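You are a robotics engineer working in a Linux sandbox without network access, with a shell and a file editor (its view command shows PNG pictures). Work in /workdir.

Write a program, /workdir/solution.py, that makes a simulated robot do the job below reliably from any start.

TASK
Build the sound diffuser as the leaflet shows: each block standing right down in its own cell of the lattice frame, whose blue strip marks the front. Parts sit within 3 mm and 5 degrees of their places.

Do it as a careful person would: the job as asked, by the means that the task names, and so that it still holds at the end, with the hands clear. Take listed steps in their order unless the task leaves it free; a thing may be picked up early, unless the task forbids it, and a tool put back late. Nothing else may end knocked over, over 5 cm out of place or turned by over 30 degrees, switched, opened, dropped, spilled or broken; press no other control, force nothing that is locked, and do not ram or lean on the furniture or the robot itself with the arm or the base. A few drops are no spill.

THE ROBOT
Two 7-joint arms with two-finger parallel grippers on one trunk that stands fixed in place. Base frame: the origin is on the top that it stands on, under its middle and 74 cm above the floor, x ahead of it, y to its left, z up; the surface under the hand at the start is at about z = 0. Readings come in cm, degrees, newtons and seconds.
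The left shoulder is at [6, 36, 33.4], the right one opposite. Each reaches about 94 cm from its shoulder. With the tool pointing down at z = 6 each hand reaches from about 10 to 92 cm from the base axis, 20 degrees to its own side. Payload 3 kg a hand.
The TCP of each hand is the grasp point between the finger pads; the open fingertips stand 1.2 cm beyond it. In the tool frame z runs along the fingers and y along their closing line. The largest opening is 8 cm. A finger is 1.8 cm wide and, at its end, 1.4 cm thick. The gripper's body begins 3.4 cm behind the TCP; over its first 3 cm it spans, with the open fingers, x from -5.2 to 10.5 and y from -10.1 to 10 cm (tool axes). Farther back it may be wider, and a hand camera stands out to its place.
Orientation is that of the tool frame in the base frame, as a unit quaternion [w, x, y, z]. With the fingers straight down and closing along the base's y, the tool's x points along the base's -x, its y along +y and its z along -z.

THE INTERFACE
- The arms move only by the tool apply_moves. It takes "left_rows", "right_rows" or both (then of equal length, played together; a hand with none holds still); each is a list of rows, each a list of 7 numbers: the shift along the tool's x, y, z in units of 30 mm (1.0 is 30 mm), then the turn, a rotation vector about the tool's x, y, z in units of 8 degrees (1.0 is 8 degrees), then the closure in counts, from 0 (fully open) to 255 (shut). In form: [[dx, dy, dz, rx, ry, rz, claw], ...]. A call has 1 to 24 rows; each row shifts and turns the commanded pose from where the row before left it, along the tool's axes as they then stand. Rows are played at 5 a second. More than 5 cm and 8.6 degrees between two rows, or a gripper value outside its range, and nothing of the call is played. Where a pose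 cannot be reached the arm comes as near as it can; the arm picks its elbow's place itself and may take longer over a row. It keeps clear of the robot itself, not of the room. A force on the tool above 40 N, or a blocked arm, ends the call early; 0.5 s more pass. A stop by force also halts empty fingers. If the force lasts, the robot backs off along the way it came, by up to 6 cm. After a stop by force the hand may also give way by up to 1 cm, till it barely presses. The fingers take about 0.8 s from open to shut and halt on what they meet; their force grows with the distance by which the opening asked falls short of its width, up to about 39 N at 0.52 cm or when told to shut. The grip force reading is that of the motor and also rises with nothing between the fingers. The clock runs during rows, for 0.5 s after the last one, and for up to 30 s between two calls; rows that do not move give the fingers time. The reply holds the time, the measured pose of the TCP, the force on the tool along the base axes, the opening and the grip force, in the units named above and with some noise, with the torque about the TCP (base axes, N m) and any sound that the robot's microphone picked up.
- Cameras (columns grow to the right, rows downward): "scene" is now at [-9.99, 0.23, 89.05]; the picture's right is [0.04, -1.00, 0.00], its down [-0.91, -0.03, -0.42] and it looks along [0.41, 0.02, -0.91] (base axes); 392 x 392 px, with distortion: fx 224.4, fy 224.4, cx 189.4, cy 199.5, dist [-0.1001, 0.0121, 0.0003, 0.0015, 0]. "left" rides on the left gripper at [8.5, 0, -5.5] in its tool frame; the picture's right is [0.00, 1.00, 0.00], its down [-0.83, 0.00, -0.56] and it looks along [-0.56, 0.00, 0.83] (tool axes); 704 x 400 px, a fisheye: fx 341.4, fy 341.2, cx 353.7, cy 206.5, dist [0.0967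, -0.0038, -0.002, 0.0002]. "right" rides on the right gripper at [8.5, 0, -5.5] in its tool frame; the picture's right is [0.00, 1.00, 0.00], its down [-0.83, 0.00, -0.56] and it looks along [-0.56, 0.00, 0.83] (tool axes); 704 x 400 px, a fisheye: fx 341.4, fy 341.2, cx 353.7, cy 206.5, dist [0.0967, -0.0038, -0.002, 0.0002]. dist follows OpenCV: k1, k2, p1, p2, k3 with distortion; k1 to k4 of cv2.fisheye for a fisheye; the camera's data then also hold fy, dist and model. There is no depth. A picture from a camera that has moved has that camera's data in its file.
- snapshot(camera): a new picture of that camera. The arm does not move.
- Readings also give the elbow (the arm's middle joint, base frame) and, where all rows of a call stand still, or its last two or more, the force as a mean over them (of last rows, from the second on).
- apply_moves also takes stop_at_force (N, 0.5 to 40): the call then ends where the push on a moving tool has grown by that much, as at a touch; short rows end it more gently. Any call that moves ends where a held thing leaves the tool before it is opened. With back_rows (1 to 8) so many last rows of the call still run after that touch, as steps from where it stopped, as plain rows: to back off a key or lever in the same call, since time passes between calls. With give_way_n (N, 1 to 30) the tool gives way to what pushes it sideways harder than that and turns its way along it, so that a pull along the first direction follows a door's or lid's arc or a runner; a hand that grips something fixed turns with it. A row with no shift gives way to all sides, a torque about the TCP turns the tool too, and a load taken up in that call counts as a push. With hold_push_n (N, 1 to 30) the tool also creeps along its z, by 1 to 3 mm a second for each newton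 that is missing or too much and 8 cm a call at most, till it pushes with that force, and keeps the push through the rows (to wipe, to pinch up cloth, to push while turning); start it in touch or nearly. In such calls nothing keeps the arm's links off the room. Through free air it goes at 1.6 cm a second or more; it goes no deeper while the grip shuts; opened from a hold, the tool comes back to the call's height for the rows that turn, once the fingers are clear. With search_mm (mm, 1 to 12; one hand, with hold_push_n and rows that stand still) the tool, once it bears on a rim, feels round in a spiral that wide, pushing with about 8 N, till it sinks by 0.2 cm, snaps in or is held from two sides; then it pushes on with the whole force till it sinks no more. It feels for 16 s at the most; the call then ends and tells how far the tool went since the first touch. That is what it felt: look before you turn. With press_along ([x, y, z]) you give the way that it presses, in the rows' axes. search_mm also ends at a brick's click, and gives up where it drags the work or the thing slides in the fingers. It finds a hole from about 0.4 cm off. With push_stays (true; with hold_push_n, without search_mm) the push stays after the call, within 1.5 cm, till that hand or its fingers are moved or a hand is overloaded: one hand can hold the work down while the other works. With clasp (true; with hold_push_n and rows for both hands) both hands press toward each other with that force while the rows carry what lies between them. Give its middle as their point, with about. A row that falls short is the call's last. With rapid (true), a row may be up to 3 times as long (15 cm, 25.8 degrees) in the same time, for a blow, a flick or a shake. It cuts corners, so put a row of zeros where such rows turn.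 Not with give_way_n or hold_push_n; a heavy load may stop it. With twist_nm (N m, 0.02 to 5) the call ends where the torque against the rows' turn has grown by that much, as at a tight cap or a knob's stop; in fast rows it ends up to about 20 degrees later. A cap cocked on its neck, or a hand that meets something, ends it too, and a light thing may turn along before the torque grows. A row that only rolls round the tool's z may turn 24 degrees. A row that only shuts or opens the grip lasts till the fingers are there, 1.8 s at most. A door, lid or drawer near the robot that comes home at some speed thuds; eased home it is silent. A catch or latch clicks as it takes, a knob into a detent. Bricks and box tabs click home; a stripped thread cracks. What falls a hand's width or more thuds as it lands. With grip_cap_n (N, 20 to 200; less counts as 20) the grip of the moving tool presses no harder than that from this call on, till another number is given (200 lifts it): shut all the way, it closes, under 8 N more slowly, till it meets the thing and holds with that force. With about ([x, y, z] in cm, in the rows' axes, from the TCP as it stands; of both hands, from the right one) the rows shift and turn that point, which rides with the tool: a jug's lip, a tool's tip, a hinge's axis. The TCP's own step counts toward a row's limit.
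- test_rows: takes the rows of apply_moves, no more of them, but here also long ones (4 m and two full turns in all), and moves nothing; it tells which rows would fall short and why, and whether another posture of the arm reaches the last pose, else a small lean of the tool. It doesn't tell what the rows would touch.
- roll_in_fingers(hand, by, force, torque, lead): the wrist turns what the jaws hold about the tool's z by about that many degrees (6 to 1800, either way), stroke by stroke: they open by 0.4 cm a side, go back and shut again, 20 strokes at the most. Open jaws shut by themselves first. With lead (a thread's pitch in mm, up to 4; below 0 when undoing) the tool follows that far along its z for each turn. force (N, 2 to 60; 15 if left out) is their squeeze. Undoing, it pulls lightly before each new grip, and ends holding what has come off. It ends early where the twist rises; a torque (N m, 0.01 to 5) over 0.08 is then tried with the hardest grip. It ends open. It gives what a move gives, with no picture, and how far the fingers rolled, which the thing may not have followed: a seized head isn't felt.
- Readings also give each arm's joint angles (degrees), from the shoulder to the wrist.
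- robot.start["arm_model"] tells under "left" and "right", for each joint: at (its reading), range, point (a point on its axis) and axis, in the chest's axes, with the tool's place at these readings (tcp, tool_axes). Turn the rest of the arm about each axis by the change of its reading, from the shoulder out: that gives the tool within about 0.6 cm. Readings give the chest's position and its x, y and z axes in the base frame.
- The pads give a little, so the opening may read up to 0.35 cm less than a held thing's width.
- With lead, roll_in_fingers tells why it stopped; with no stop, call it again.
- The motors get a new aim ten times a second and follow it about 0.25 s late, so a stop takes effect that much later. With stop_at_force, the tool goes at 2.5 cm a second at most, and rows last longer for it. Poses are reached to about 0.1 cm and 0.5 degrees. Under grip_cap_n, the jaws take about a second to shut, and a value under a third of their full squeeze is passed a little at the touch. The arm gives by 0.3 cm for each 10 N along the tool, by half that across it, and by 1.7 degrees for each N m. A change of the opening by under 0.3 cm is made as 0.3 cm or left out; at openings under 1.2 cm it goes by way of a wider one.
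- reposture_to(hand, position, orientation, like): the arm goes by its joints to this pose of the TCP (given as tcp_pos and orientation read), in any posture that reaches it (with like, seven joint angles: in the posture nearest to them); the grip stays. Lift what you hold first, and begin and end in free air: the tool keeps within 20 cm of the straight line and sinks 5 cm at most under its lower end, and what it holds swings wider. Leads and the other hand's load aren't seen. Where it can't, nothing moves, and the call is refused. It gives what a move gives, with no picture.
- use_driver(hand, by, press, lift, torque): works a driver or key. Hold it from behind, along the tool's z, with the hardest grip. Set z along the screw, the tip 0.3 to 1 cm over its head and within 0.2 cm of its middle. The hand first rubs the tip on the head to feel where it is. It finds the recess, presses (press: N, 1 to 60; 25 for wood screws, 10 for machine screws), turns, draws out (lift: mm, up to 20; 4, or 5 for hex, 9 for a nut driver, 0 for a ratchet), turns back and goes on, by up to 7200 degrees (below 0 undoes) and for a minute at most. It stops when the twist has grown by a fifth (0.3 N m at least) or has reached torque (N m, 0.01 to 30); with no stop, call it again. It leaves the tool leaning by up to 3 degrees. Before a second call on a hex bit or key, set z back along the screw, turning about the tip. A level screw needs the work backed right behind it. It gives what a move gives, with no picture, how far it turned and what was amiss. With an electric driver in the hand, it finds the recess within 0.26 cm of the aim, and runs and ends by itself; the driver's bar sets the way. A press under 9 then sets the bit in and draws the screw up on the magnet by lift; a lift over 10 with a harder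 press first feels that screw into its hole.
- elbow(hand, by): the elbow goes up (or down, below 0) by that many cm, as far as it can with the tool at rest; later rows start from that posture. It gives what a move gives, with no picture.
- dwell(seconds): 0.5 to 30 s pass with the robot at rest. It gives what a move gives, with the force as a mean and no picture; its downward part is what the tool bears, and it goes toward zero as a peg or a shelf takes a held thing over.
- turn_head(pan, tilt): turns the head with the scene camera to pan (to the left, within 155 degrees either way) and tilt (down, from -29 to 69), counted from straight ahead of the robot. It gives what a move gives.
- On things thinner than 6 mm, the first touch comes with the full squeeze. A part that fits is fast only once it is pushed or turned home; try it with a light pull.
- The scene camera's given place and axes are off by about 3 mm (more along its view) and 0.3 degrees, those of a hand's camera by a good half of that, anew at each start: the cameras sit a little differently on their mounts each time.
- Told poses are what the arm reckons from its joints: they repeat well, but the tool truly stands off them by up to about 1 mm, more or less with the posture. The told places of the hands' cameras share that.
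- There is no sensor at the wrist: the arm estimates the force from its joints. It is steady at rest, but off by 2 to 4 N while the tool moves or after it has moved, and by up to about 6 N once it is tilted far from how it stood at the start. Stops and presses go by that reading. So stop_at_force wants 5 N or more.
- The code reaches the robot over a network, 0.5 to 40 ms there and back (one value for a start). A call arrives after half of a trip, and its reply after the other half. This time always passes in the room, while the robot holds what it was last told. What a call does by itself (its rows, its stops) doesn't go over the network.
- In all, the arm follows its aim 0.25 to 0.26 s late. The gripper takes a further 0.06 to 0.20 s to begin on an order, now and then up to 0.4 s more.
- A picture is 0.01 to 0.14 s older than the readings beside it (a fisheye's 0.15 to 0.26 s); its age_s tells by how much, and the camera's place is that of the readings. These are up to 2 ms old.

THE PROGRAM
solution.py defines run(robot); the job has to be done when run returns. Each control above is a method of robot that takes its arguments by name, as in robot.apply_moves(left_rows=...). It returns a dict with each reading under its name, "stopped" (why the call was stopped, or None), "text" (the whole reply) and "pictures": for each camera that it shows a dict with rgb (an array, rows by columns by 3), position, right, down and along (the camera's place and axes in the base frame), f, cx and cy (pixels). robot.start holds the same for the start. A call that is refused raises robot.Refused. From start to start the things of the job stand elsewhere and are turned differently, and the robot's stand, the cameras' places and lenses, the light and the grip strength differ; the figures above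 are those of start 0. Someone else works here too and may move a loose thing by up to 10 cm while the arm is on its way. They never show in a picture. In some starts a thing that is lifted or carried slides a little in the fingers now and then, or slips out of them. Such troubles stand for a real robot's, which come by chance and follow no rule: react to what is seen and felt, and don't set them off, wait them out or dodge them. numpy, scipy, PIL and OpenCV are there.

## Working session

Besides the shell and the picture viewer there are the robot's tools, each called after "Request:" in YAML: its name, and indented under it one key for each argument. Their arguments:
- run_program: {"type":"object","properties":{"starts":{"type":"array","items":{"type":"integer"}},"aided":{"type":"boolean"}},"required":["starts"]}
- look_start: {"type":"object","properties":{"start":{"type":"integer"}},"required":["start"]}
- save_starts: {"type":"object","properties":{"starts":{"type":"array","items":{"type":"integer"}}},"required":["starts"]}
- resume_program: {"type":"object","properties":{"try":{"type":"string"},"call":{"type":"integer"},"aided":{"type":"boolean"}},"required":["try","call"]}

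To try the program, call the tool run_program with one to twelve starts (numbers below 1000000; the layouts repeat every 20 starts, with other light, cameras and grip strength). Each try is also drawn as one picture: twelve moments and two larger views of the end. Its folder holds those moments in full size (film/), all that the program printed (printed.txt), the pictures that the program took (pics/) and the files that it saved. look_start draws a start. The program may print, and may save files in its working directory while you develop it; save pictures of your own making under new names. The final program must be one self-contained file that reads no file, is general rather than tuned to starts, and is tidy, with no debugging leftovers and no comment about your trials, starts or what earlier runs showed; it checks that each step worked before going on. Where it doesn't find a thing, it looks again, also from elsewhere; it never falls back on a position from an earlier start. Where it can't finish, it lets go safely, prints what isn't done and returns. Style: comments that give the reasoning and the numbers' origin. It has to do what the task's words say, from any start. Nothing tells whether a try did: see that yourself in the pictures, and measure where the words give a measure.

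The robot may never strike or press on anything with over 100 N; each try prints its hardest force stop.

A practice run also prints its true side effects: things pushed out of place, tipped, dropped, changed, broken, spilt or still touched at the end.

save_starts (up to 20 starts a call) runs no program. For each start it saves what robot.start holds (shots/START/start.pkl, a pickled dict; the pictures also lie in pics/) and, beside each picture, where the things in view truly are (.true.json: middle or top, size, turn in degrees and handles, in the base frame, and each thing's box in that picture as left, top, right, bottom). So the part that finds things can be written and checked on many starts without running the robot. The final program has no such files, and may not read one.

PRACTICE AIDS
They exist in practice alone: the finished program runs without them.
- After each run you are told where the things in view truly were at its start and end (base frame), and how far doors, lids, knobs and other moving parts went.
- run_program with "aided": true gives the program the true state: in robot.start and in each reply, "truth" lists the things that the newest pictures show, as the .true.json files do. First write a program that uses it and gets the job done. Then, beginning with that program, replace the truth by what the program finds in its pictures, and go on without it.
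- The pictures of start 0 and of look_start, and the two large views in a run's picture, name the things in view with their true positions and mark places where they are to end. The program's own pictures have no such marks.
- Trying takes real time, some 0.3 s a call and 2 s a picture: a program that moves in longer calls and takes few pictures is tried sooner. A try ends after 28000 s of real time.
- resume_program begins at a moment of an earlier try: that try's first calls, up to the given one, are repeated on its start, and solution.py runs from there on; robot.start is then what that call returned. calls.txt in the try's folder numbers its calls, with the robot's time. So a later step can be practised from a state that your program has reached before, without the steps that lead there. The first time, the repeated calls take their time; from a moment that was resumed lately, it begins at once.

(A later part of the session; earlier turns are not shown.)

View /workdir/pics/all_right.png

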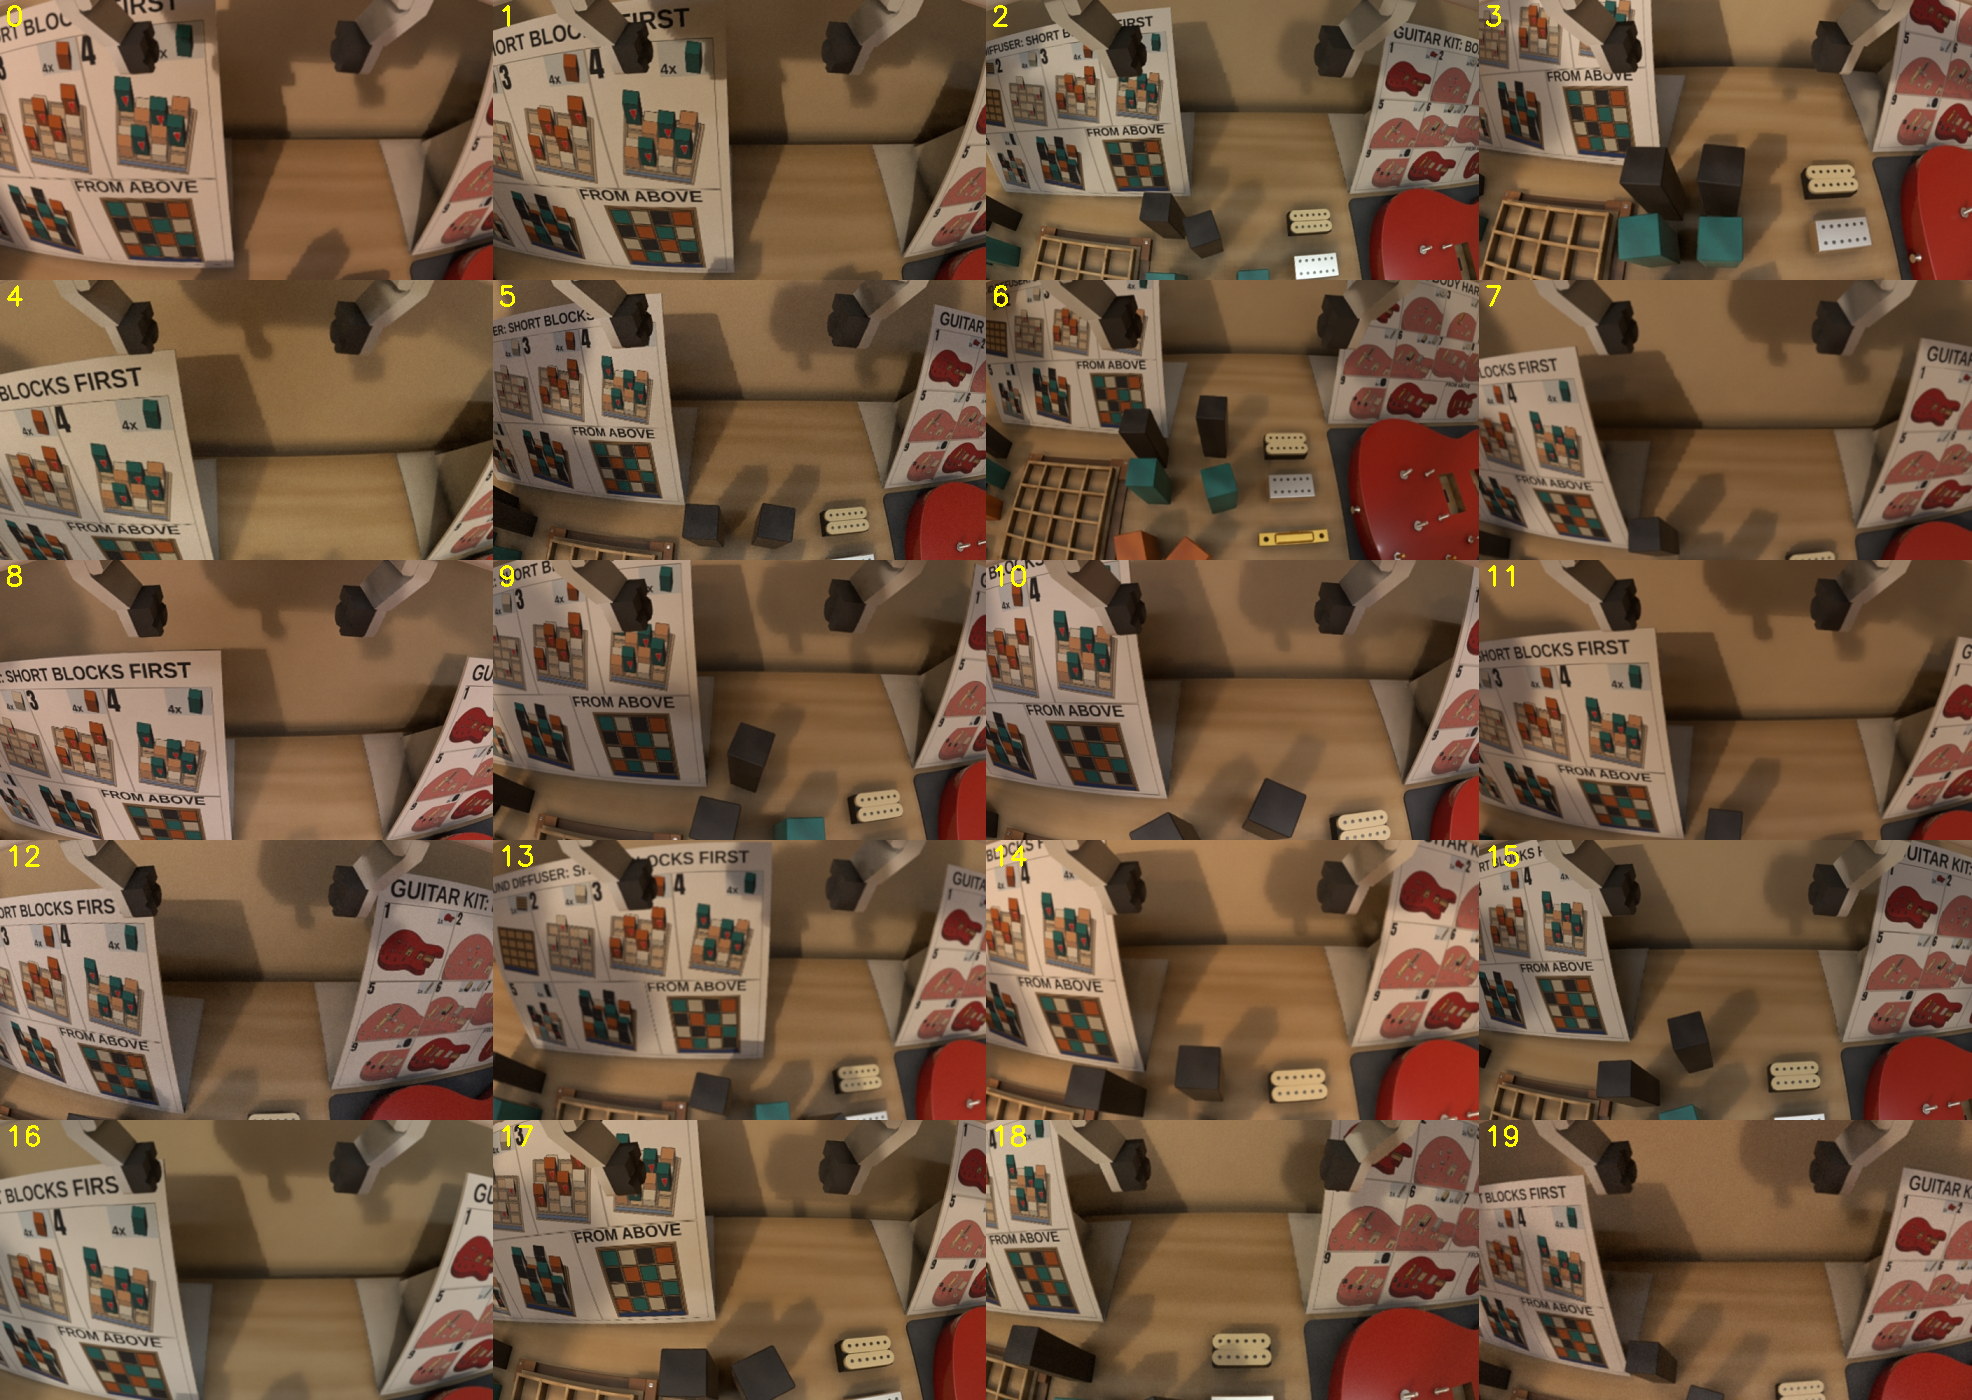

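View /workdir/runs/002_start1/pics/000_scene.png

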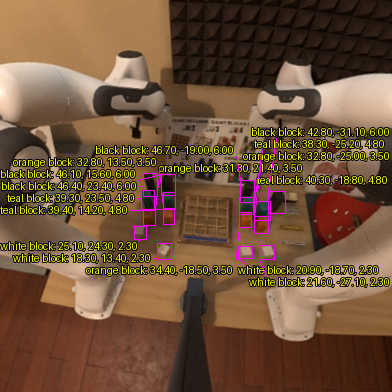

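```bash
cd /workdir; python3 -c "
import pickle,cv2,numpy as np,json
ims=[]
for i in [17,3]:
    s=pickle.load(open(f'shots/{i}/start.pkl','rb'))
    im=s['pictures']['right']['rgb'][::-1,::-1,::-1].copy()
    ims.append(cv2.resize(im,None,fx=2.2,fy=2.2,interpolation=cv2.INTER_CUBIC))
cv2.imwrite('pics/z.png',np.vstack(ims))
"
```

```text
(no output)
```

View /workdir/pics/z.png

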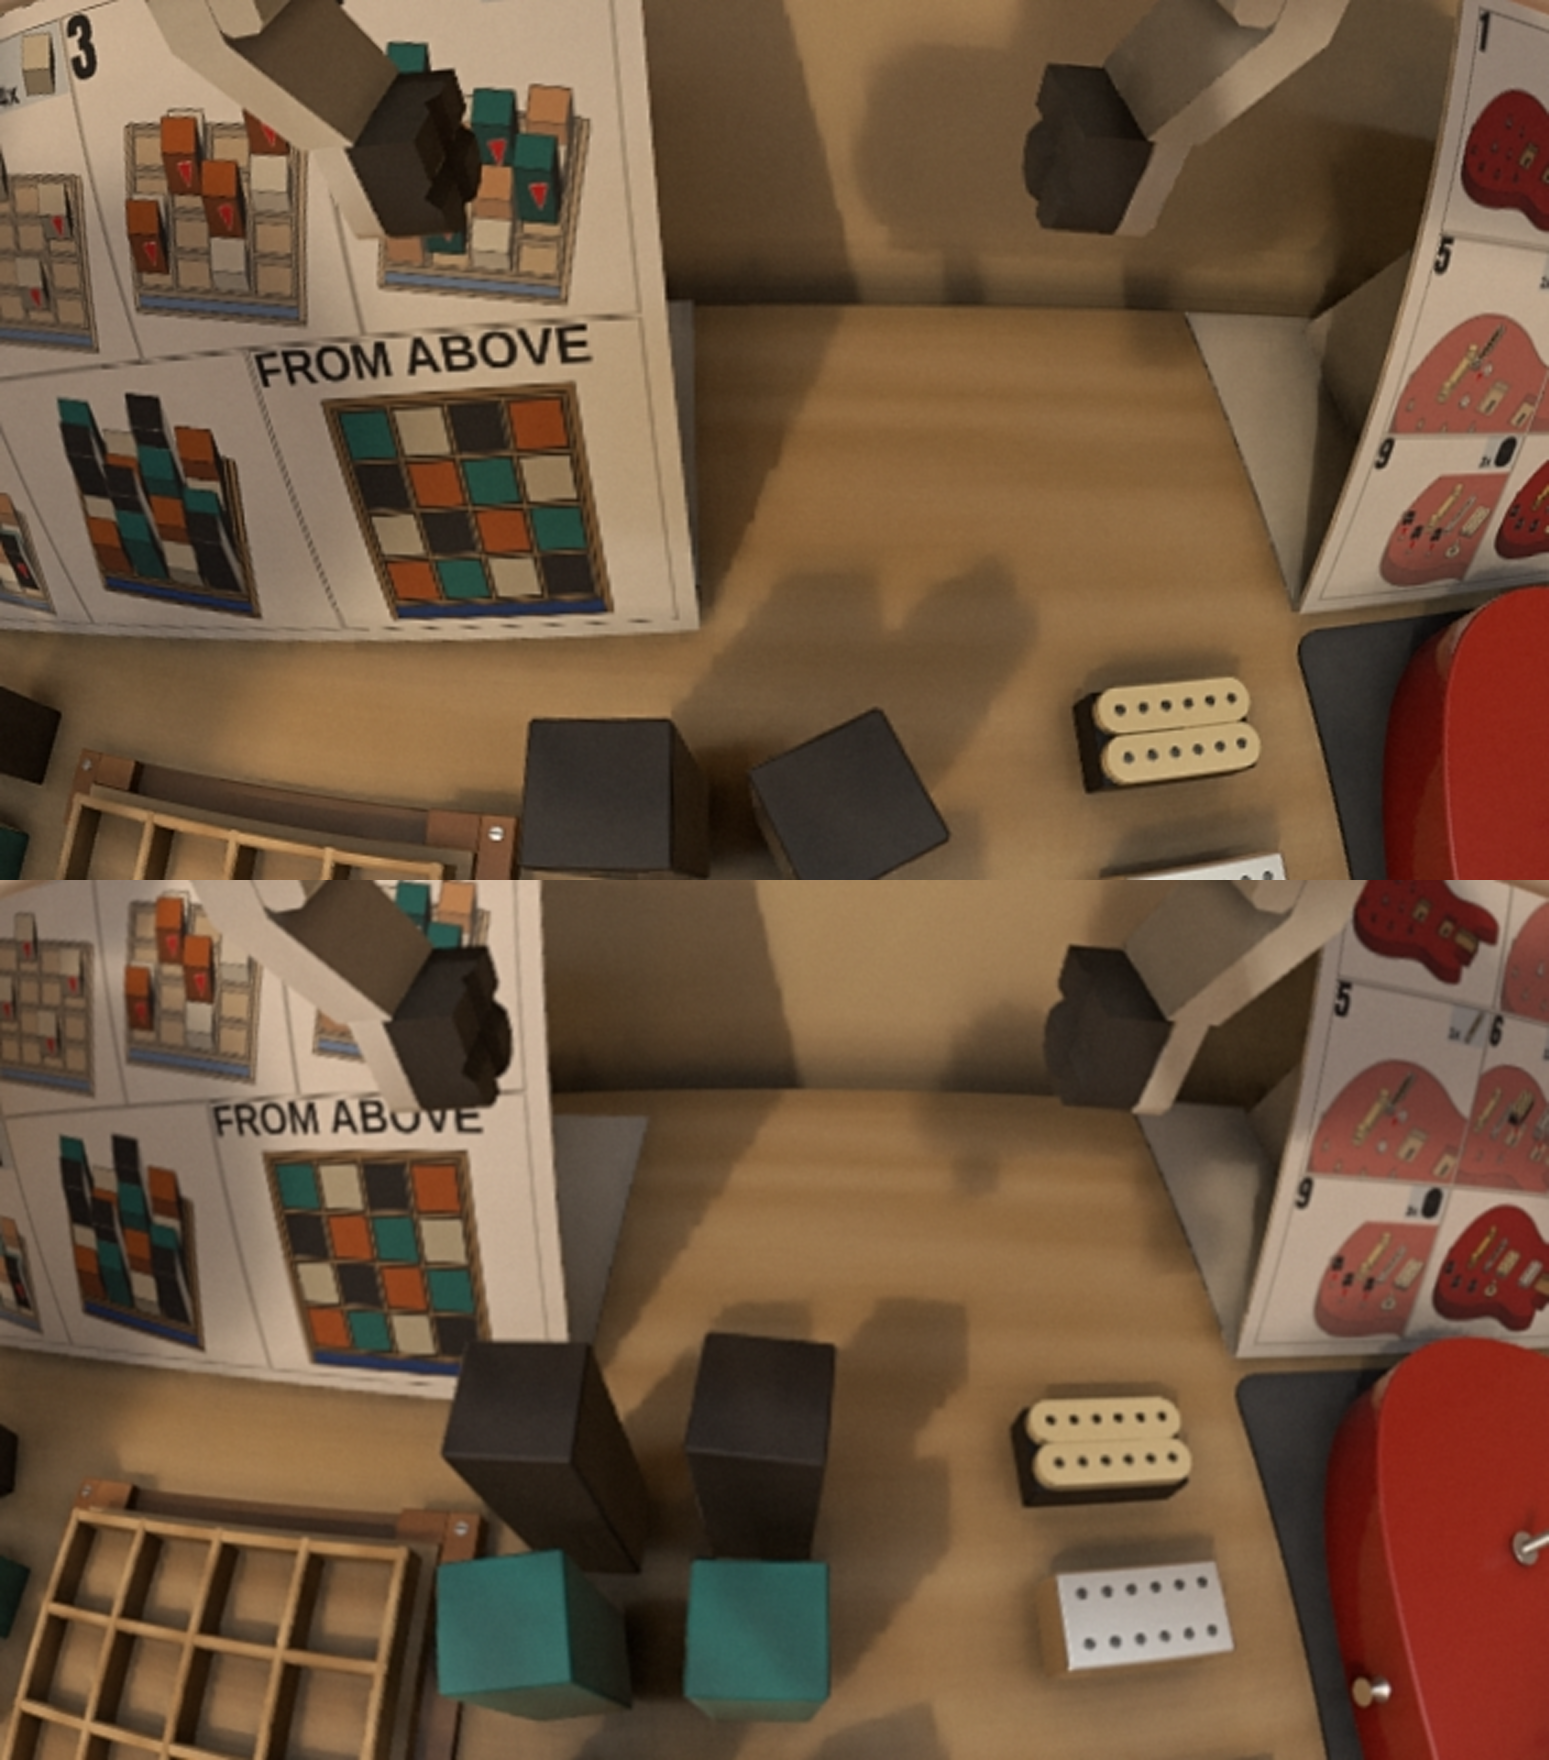

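View /workdir/pics/all_left.png

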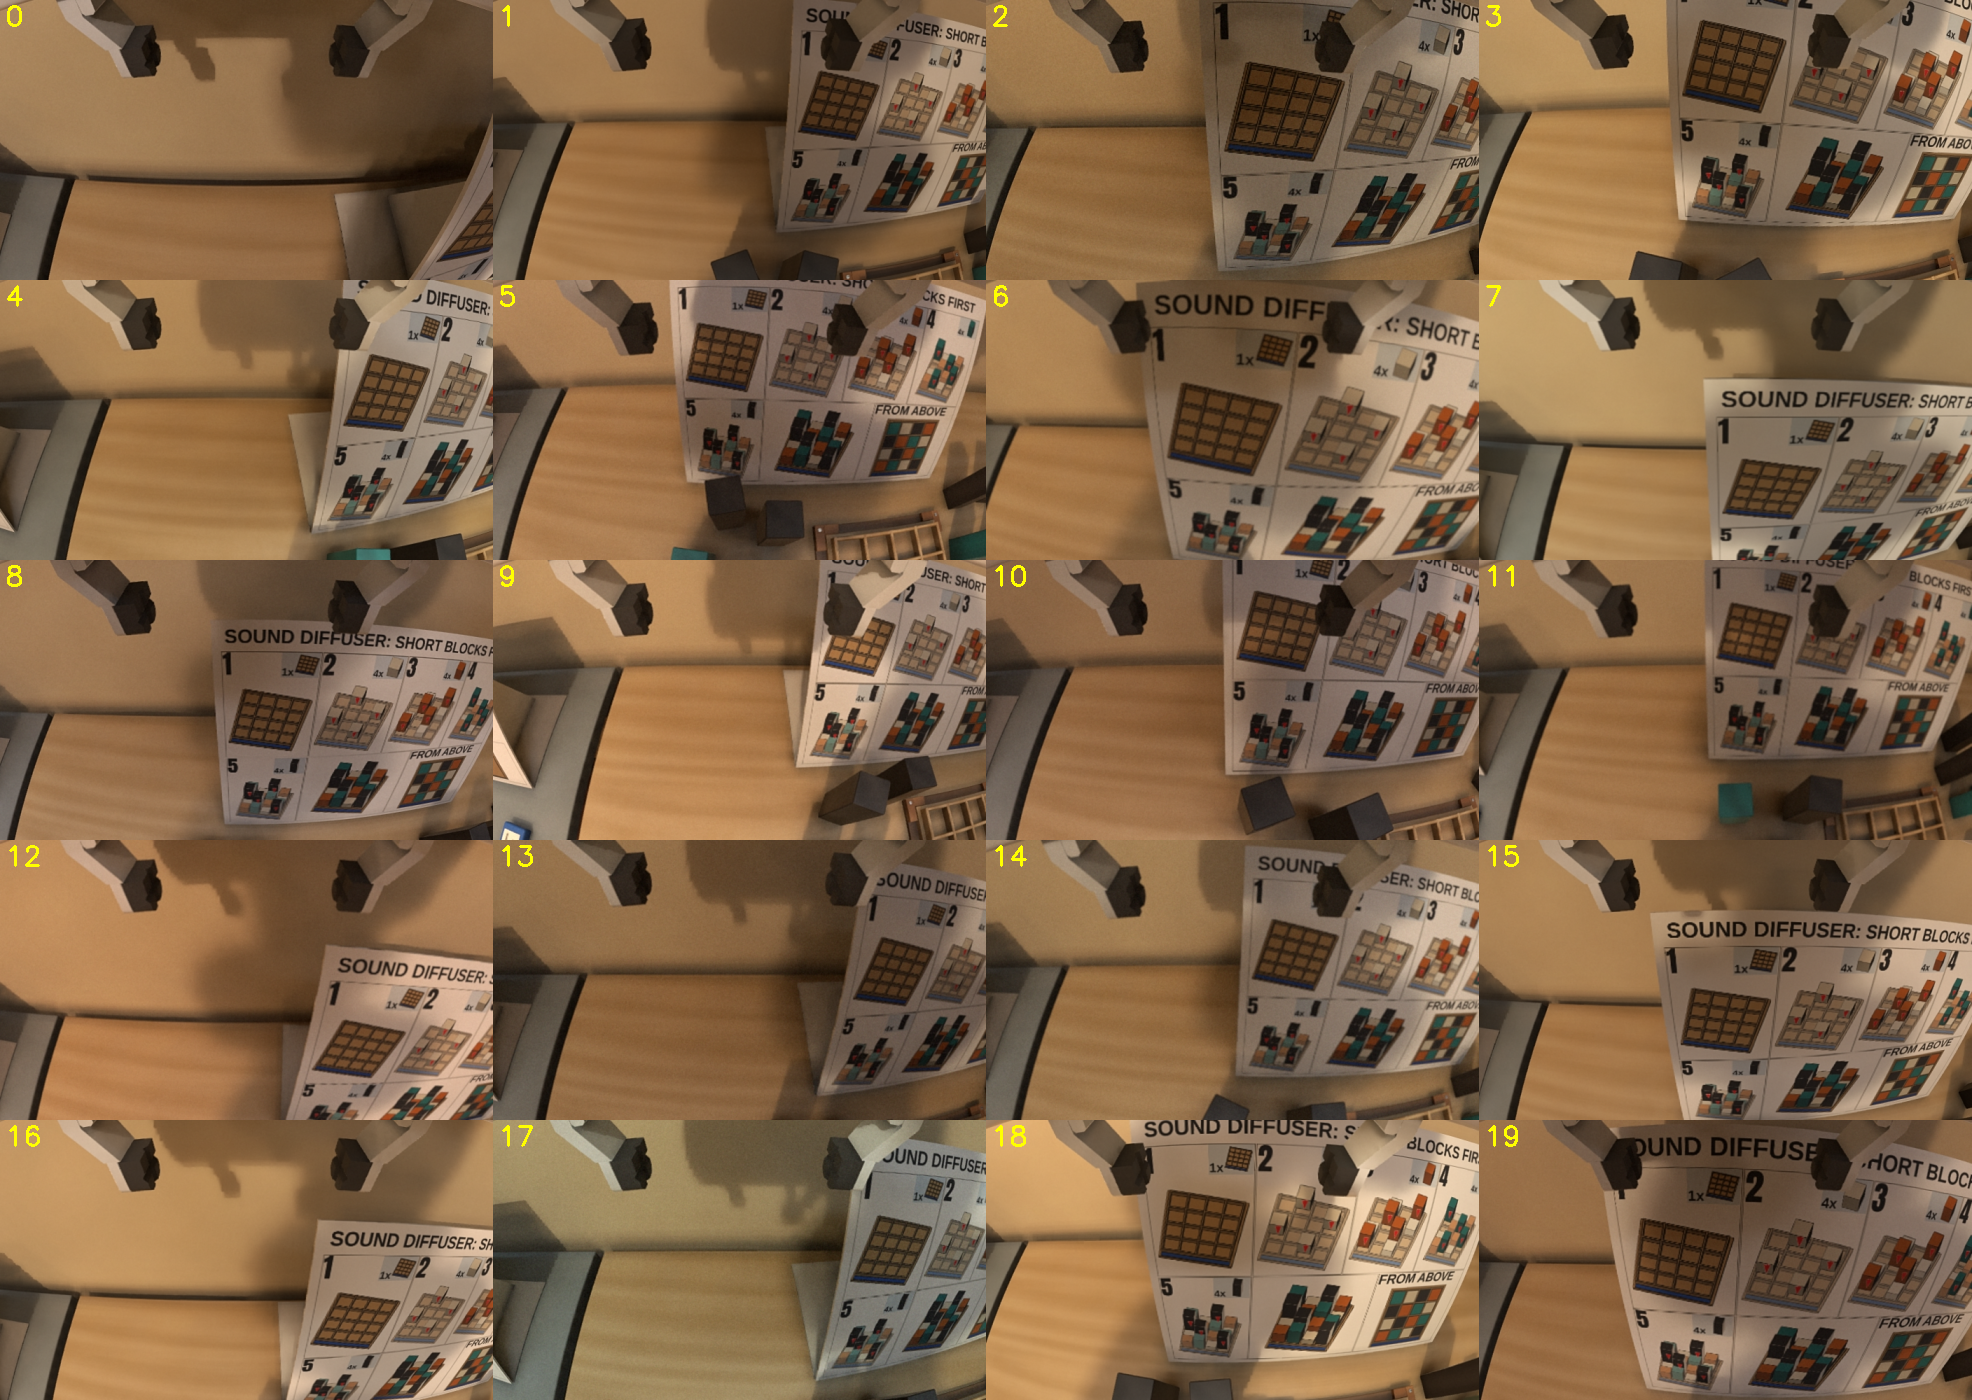

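```bash
mkdir -p /workdir/dev; cd /workdir; cat > dev/base.py <<'EOF'
import numpy as np, cv2, pickle, time
from scipy.spatial.transform import Rotation as Rot
def q2R(q): return Rot.from_quat([q[1],q[2],q[3],q[0]]).as_matrix()
def R2q(R):
    x,y,z,w=Rot.from_matrix(R).as_quat(); return [float(w),float(x),float(y),float(z)]
def Rz(d): return Rot.from_euler('z',d,degrees=True).as_matrix()
def Ry(d): return Rot.from_euler('y',d,degrees=True).as_matrix()
def Rx(d): return Rot.from_euler('x',d,degrees=True).as_matrix()
DOWN=np.diag([-1.,1,-1])
def down(yaw,pitch=0): return Rz(yaw)@DOWN@Ry(pitch)
class B:
    def __init__(s,robot):
        s.r=robot; s.s=robot.start; s.claw={'left':0,'right':0}; s.log=[]
    def pose(s,h): return np.array(s.s[h+'_tcp_pos']),q2R(s.s[h+'_orientation'])
    def rows(s,h,p,R,step=4.,ang=8.,frm=None):
        p0,R0=frm or s.pose(h); p=np.array(p,float)
        rv=Rot.from_matrix(R0.T@R).as_rotvec()
        n=int(max(1,np.ceil(np.linalg.norm(p-p0)/step),np.ceil(np.degrees(np.linalg.norm(rv))/ang)))
        out=[]
        for i in range(n):
            Ri=R0@Rot.from_rotvec(rv*i/n).as_matrix()
            out.append([*map(float,Ri.T@(p-p0)/n/3),*map(float,np.degrees(rv)/n/8),s.claw[h]])
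        return out
    def go(s,h,p,R,step=4.,**k):
        rows=s.rows(h,p,R,step)
        for i in range(0,len(rows),24):
            t=time.time()
            s.s=s.r.apply_moves(**{h+'_rows':rows[i:i+24]},**k)
        pp,RR=s.pose(h)
        print('go',h,np.round(p,2),'err',np.round(pp-p,2),np.round(np.degrees(Rot.from_matrix(RR@R.T).as_rotvec()),2),'stop',s.s['stopped'],'F',s.s[h+'_ft_force'],'q',s.s[h+'_joint angles'],'t',s.s['time_s'],list(s.s.get('pictures',{})))
        return s.s
    def grip(s,h,c,**k):
        s.claw[h]=c
        s.s=s.r.apply_moves(**{h+'_rows':[[0,0,0,0,0,0,c]]},**k)
        print('grip',c,s.s[h+'_grip_width'],s.s[h+'_gripper_force'],s.s['time_s'])
    def snap(s,cam,tag=''):
        r=s.r.snapshot(camera=cam)
        s.log.append((tag,cam,r,{k:v for k,v in s.s.items() if k!='pictures'}))
        return r
    def save(s): pickle.dump(s.log,open('log.pkl','wb'))
EOF
cat dev/base.py > solution.py; cat >> solution.py <<'EOF'
def run(robot):
    b=B(robot)
    b.go('left',[40,36,30],down(0))
    print(b.s['text'])
    b.go('right',[36,-20,28],down(0))
    r=b.snap('right','a'); print(r.keys()); print(r['text'])
    b.go('right',[36,2,24],down(0)); b.snap('right','f')
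    b.go('right',[34,2,16],down(0)); b.snap('right','f')
    b.go('right',[30,2,16],down(0)); b.snap('right','f')
    b.go('right',[24,10,17],down(90)); b.snap('right','f')
    b.go('right',[24,2,17],down(0));
    b.go('right',[24,-6,17],down(-90)); b.snap('right','f')
    b.go('right',[32,-4,17],down(-45)); b.snap('right','f')
    b.go('right',[50,0,26],down(0)); b.snap('right','leaf')
    b.go('right',[40,-14,32],down(0));
    b.go('right',[40,-14,32],down(90,-56)); 
    b.go('left',[40,18,33],down(0)); b.snap('right','hand')
    b.go('left',[40,18,33],down(90)); b.snap('right','hand')
    b.grip('left',130); b.snap('right','hand'); b.snap('left','fing')
    b.go('left',[40,18,33],down(0));
    b.go('left',[40,18,33],down(-90)); b.snap('right','hand')
    b.grip('left',255); b.snap('right','hand'); b.snap('left','fing')
    b.snap('scene','s')
    print(robot.test_rows(left_rows=b.rows('left',[8,-5,4],down(0),step=100,ang=300)))
    b.save()
EOF
```

```text
(no output)
```

Request:
run_program:
  starts: [0]

```text
start 0: the program ran to its end; ended at 39 s after 35 calls; force stops 0; side effects: none; picture: runs/003_start0/film.png
truly, at the start (base frame, cm): white block middle [2.2, 18.7, 2.3], turned -121.0 degrees; white block middle [12.1, 18.9, 2.3], turned -122.0 degrees; white block middle [12.6, -13.0, 2.3], turned -74.0 degrees; white block middle [14.8, -21.9, 2.3], turned -87.0 degrees; orange block middle [22.0, 25.2, 3.5], turned -84.0 degrees; orange block middle [21.8, 17.6, 3.5], turned -87.0 degrees; orange block middle [21.3, -12.9, 3.5], turned -83.0 degrees; orange block middle [22.5, -20.4, 3.5], turned -94.0 degrees; teal block middle [29.7, 25.2, 4.8], turned -82.0 degrees; teal block middle [28.3, 18.5, 4.8], turned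 -83.0 degrees; teal block middle [28.3, -12.6, 4.8], turned -85.0 degrees; teal block middle [30.0, -19.5, 4.8], turned -89.0 degrees; black block middle [38.1, 28.9, 6.0], turned -78.0 degrees; black block middle [37.2, 21.5, 6.0], turned -89.0 degrees; black block middle [35.3, -12.1, 6.0], turned -87.0 degrees; black block middle [36.9, -24.1, 6.0], turned -67.0 degrees
truly, at the end (base frame, cm): white block middle [2.2, 18.7, 2.3], turned -121.0 degrees; white block middle [12.1, 18.9, 2.3], turned -122.0 degrees; white block middle [12.6, -13.0, 2.3], turned -74.0 degrees; white block middle [14.8, -21.9, 2.3], turned -87.0 degrees; orange block middle [22.0, 25.2, 3.5], turned -84.0 degrees; orange block middle [21.8, 17.6, 3.5], turned -87.0 degrees; orange block middle [21.3, -12.9, 3.5], turned -83.0 degrees; orange block middle [22.5, -20.4, 3.5], turned -94.0 degrees; teal block middle [29.7, 25.2, 4.8], turned -82.0 degrees; teal block middle [28.3, 18.5, 4.8], turned -83.0 degrees; teal block middle [28.3, -12.6, 4.8], turned -85.0 degrees; teal block middle [30.0, -19.5, 4.8], turned -89.0 degrees; black block middle [38.1, 28.9, 6.0], turned -78.0 degrees; black block middle [37.2, 21.5, 6.0], turned -89.0 degrees; black block middle [35.3, -12.1, 6.0], turned -87.0 degrees; black block middle [36.9, -24.1, 6.0], turned -67.0 degrees
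36  2 24] err [-0.03  0.    0.08] [ 0.    0.23 -0.11] stop None F [0.5, -0.9, -0.4] q [8.8, -4.9, 42.8, 137.4, 4.8, 46.5, 48.3] t 5.6 []
go right [34  2 16] err [-0.02  0.03 -0.07] [ 0.    0.23 -0.11] stop None F [0.5, 0.8, -0.1] q [10.0, 5.8, 42.9, 142.6, -7.0, 33.5, 58.7] t 6.8 []
go right [30  2 16] err [ 0.03 -0.13  0.09] [ 0.11 -0.46  0.34] stop None F [0.7, 1.2, 0.4] q [11.8, 0.8, 45.7, 147.4, -1.8, 31.7, 58.7] t 7.5 []
go right [24 10 17] err [0.05 0.08 0.04] [-0.24  0.08  0.  ] stop None F [0.8, -1.7, 0.3] q [11.9, 10.9, 55.8, 137.6, -14.9, 37.5, -10.7] t 10.6 []
go right [24  2 17] err [-0.03  0.04 -0.01] [ 0.23  0.46 -0.34] stop None F [0.3, 1.2, 0.3] q [13.0, -7.7, 53.3, 151.9, 12.1, 33.3, 56.2] t 13.6 []
go right [24 -6 17] err [ 0.07 -0.07  0.  ] [-0.08  0.08  0.08] stop None F [0.0, 0.9, 0.3] q [1.8, -32.2, 65.6, 161.6, 45.5, 43.0, 116.7] t 16.5 []
go right [32 -4 17] err [-0.05  0.07 -0.01] [-0.03 -0.36  0.48] stop None F [0.4, 0.4, -0.6] q [-15.4, -15.7, 70.2, 152.7, 25.5, 35.3, 77.4] t 18.3 []
go right [50  0 26] err [ 0.05 -0.04 -0.02] [ 0.11  0.34 -0.23] stop None F [0.3, -0.8, 0.0] q [-22.0, 17.9, 64.4, 118.7, -19.3, 55.1, 52.9] t 20.1 []
go right [ 40 -14  32] err [-0.11  0.04  0.04] [ 0.11 -0.11  0.11] stop None F [0.3, 0.5, -0.1] q [-16.1, -34.9, 45.2, 144.4, 26.8, 64.3, 11.1] t 21.6 []
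go right [ 40 -14  32] err [ 0.09 -0.09 -0.01] [-0.15 -0.4   0.06] stop None F [0.4, 0.6, 1.1] q [19.1, -28.2, -3.4, 157.7, 68.8, 56.5, -118.7] t 24.8 []
go left [40 18 33] err [-0.06  0.05 -0.09] [0.   0.   0.11] stop None F [0.1, 0.1, -2.0] q [10.3, -30.0, 16.3, 147.7, 9.2, 61.6, 20.2] t 27.1 []
go left [40 18 33] err [-0.03 -0.05  0.05] [ 0.16  0.16 -0.16] stop None F [-1.7, 0.9, -0.5] q [-7.1, -33.8, 32.2, 146.8, 19.1, 64.3, 101.7] t 30.2 []
grip 130 3.87 0.1 31.4
go left [40 18 33] err [-0.05 -0.03  0.03] [-0.11  0.   -0.23] stop None F [-0.6, 1.3, 0.1] q [11.1, -29.9, 15.7, 147.6, 8.9, 61.7, 20.3] t 34.4 []
go left [40 18 33] err [-0.03 -0.02  0.03] [-0.16 -0.   -0.16] stop None F [0.5, -0.8, -1.7] q [27.9, -28.8, 0.0, 147.7, 0.1, 61.0, -62.3] t 37.3 []
grip 255 0.0 30.6 38.5
{'stopped': None, 'text': "left hand would fall short: row 1 (row 1: the arm would meet the robot's body; short by 5.6 cm and 10.0 degrees; another posture of the arm reaches the last pose)", 'left hand would fall short': "row 1 (row 1: the arm would meet the robot's body; short by 5.6 cm and 10.0 degrees; another posture of the arm reaches the last pose)", 'pictures': {}}
```

```bash
cd /workdir; ls -R runs/003_start0 | head -80; head -40 runs/003_start0/printed.txt; cat runs/003_start0/calls.txt | cut -c1-200
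```

```text
runs/003_start0:
calls.txt
film
film.png
log.pkl
pics
printed.txt
solution.py

runs/003_start0/film:
00_0s.png
01_6s.png
02_6s.png
03_11s.png
04_17s.png
05_22s.png
06_22s.png
07_27s.png
08_34s.png
09_39s.png
10_39s.png
11_39s.png

runs/003_start0/pics:
000_left.json
000_left.png
000_right.json
000_right.png
000_scene.json
000_scene.png
003_right.json
003_right.png
006_right.json
006_right.png
008_right.json
008_right.png
010_right.json
010_right.png
013_right.json
013_right.png
017_right.json
017_right.png
019_right.json
019_right.png
021_right.json
021_right.png
027_right.json
027_right.png
029_right.json
029_right.png
031_right.json
031_right.png
032_left.json
032_left.png
036_right.json
036_right.png
038_right.json
038_right.png
039_left.json
039_left.png
040_scene.json
040_scene.png
go left [40 36 30] err [ 0.11 -0.06  0.06] [0.   0.   0.11] stop None F [-0.3, 0.2, -1.4] q [-0.2, -35.6, 0.2, 157.3, 0.2, 58.3, 0.0] t 2.4 []
time_s: 2.4
left_tcp_pos: [40.11, 35.94, 30.06]
left_orientation: [0.0, -0.001, 1.0, 0.0]
left_ft_force: [-0.3, 0.2, -1.4]
left_torque: [-0.03, -0.07, -0.02]
left_grip_width: 8.0
left_gripper_force: 0.1
left_joint angles: [-0.2, -35.6, 0.2, 157.3, 0.2, 58.3, 0.0]
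left_elbow: [-5.69, 35.89, 63.89]
right_tcp_pos: [50.85, -20.62, 26.7]
right_orientation: [0.0, 0.0, 1.0, 0.0]
right_ft_force: [0.8, 1.5, 0.2]
right_torque: [-0.21, 0.13, -0.01]
right_grip_width: 8.0
right_gripper_force: 0.0
right_joint angles: [-1.4, -8.3, 20.2, 137.8, 3.7, 50.0, 16.2]
right_elbow: [9.19, -33.21, 65.8]
left joints allow a turn about the tool's z of: [260.0, -170.0]
chest position: [0.01, 0.01, 33.42]
chest axes: [[1.0, 0.0, 0.0], [0.0, 1.0, 0.0], [0.0, 0.0, 1.0]]
head pan, tilt: [2.2, 65.5]
go right [ 36 -20  28] err [-0.04  0.04 -0.03] [ 0.   -0.34  0.  ] stop None F [1.1, -1.0, -0.1] q [8.0, -36.3, 20.6, 159.3, 14.5, 55.8, 16.6] t 3.7 []
dict_keys(['stopped', 'text', 'taken', 'pictures'])
taken
go right [36  2 24] err [-0.03  0.    0.08] [ 0.    0.23 -0.11] stop None F [0.5, -0.9, -0.4] q [8.8, -4.9, 42.8, 137.4, 4.8, 46.5, 48.3] t 5.6 []
go right [34  2 16] err [-0.02  0.03 -0.07] [ 0.    0.23 -0.11] stop None F [0.5, 0.8, -0.1] q [10.0, 5.8, 42.9, 142.6, -7.0, 33.5, 58.7] t 6.8 []
go right [30  2 16] err [ 0.03 -0.13  0.09] [ 0.11 -0.46  0.34] stop None F [0.7, 1.2, 0.4] q [11.8, 0.8, 45.7, 147.4, -1.8, 31.7, 58.7] t 7.5 []
go right [24 10 17] err [0.05 0.08 0.04] [-0.24  0.08  0.  ] stop None F [0.8, -1.7, 0.3] q [11.9, 10.9, 55.8, 137.6, -14.9, 37.5, -10.7] t 10.6 []
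go right [24  2 17] err [-0.03  0.04 -0.01] [ 0.23  0.46 -0.34] stop None F [0.3, 1.2, 0.3] q [13.0, -7.7, 53.3, 151.9, 12.1, 33.3, 56.2] t 13.6 []
go right [24 -6 17] err [ 0.07 -0.07  0.  ] [-0.08  0.08  0.08] stop None F [0.0, 0.9, 0.3] q [1.8, -32.2, 65.6, 161.6, 45.5, 43.0, 116.7] t 16.5 []
go right [32 -4 17] err [-0.05  0.07 -0.01] [-0.03 -0.36  0.48] stop None F [0.4, 0.4, -0.6] q [-15.4, -15.7, 70.2, 152.7, 25.5, 35.3, 77.4] t 18.3 []
go right [50  0 26] err [ 0.05 -0.04 -0.02] [ 0.11  0.34 -0.23] stop None F [0.3, -0.8, 0.0] q [-22.0, 17.9, 64.4, 118.7, -19.3, 55.1, 52.9] t 20.1 []
go right [ 40 -14  32] err [-0.11  0.04  0.04] [ 0.11 -0.11  0.11] stop None F [0.3, 0.5, -0.1] q [-16.1, -34.9, 45.2, 144.4, 26.8, 64.3, 11.1] t 21.6 []
go right [ 40 -14  32] err [ 0.09 -0.09 -0.01] [-0.15 -0.4   0.06] stop None F [0.4, 0.6, 1.1] q [19.1, -28.2, -3.4, 157.7, 68.8, 56.5, -118.7] t 24.8 []
go left [40 18 33] err [-0.06  0.05 -0.09] [0.   0.   0.11] stop None F [0.1, 0.1, -2.0] q [10.3, -30.0, 16.3, 147.7, 9.2, 61.6, 20.2] t 27.1 []
go left [40 18 33] err [-0.03 -0.05  0.05] [ 0.16  0.16 -0.16] stop None F [-1.7, 0.9, -0.5] q [-7.1, -33.8, 32.2, 146.8, 19.1, 64.3, 101.7] t 30.2 []
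grip 130 3.87 0.1 31.4
go left [40 18 33] err [-0.05 -0.03  0.03] [-0.11  0.   -0.23] stop None F [-0.6, 1.3, 0.1] q [11.1, -29.9, 15.7, 147.6, 8.9, 61.7, 20.3] t 34.4 []
go left [40 18 33] err [-0.03 -0.02  0.03] [-0.16 -0.   -0.16] stop None F [0.5, -0.8, -1.7] q [27.9, -28.8, 0.0, 147.7, 0.1, 61.0, -62.3] t 37.3 []
1 2.4 s apply_moves
2 3.7 s apply_moves
3 3.7 s snapshot
4 5.6 s apply_moves
5 5.6 s snapshot
6 6.8 s apply_moves
7 6.8 s snapshot
8 7.5 s apply_moves
9 7.6 s snapshot
10 10.6 s apply_moves
11 10.7 s snapshot
12 13.6 s apply_moves
13 16.5 s apply_moves
14 16.6 s snapshot
15 18.3 s apply_moves
16 18.3 s snapshot
17 20.1 s apply_moves
18 20.1 s snapshot
19 21.6 s apply_moves
20 24.8 s apply_moves
21 27.1 s apply_moves
22 27.1 s snapshot
23 30.2 s apply_moves
24 30.3 s snapshot
25 31.4 s apply_moves
26 31.4 s snapshot
27 31.5 s snapshot
28 34.4 s apply_moves
29 37.3 s apply_moves
30 37.4 s snapshot
31 38.5 s apply_moves
32 38.5 s snapshot
33 38.6 s snapshot
34 38.6 s snapshot
35 38.7 s test_rows
```

View /workdir/runs/003_start0/film.png

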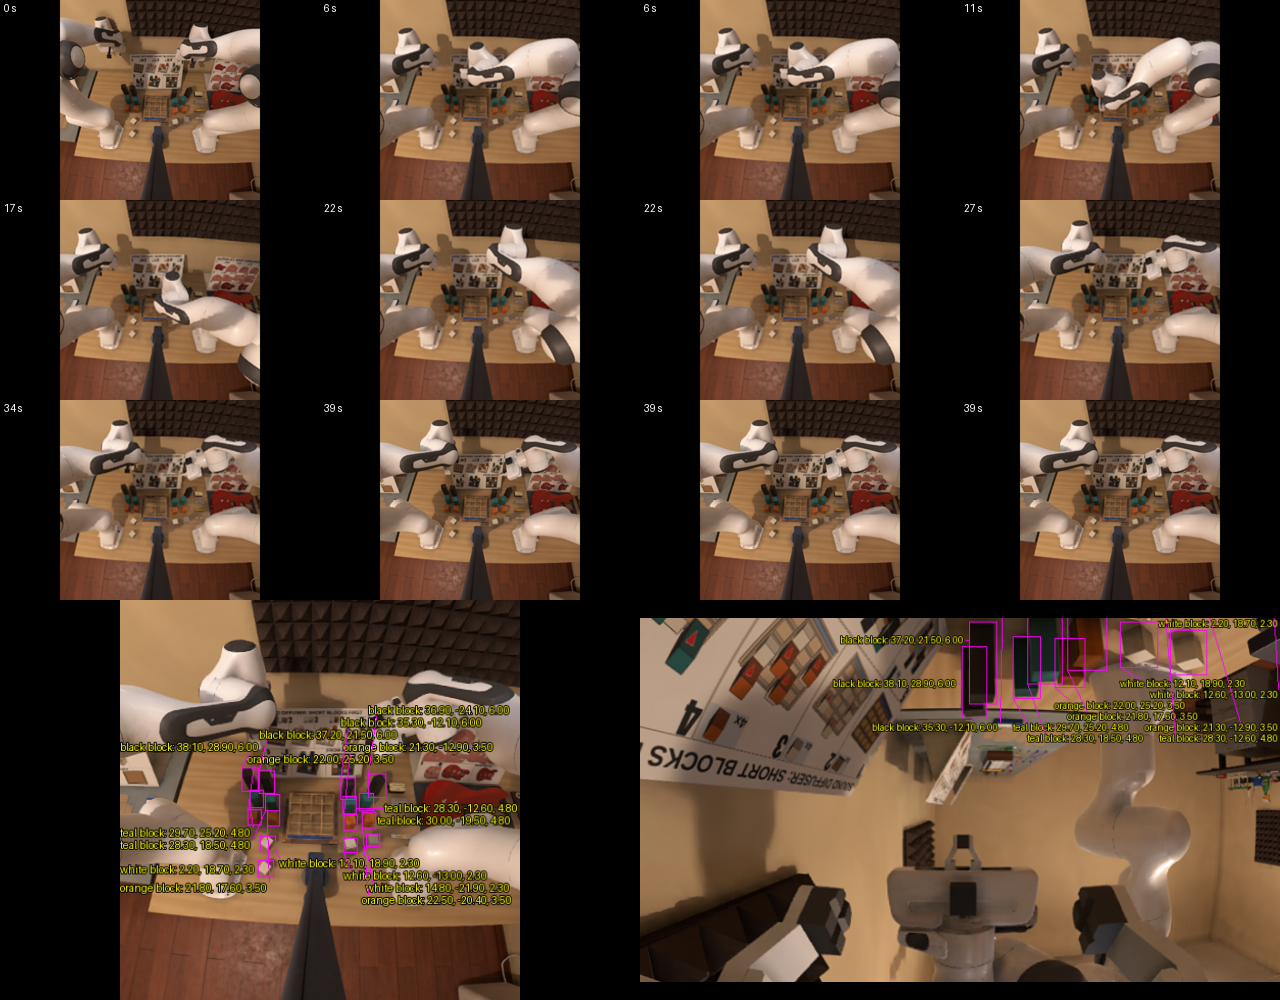

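```bash
cd /workdir; cat > dev/mont.py <<'EOF'
import sys,cv2,numpy as np
# mont.py out cols scale files...
out,cols,sc=sys.argv[1],int(sys.argv[2]),float(sys.argv[3]); ims=[]
for f in sys.argv[4:]:
    im=cv2.imread(f)
    if im.shape[:2]==(400,704): im=im[::-1,::-1].copy()
    im=cv2.resize(im,None,fx=sc,fy=sc,interpolation=cv2.INTER_CUBIC if sc>1 else cv2.INTER_AREA)
    cv2.putText(im,f.split('/')[-1][:-4],(4,16),0,0.5,(0,255,255),1); ims.append(im)
H=max(i.shape[0] for i in ims);W=max(i.shape[1] for i in ims)
ims=[cv2.copyMakeBorder(i,0,H-i.shape[0],0,W-i.shape[1],0) for i in ims]
while len(ims)%cols: ims.append(np.zeros_like(ims[0]))
cv2.imwrite(out,np.vstack([np.hstack(ims[i:i+cols]) for i in range(0,len(ims),cols)]))
EOF
P=runs/003_start0/pics; python3 dev/mont.py pics/m1.png 2 1.3 $P/0{03,06,08,10,13,17,19,21}_right.png;  python3 dev/mont.py pics/m2.png 2 1.3 $P/0{27,29,31,36,38}_right.png $P/03{2,9}_left.png
```

```text
(no output)
```

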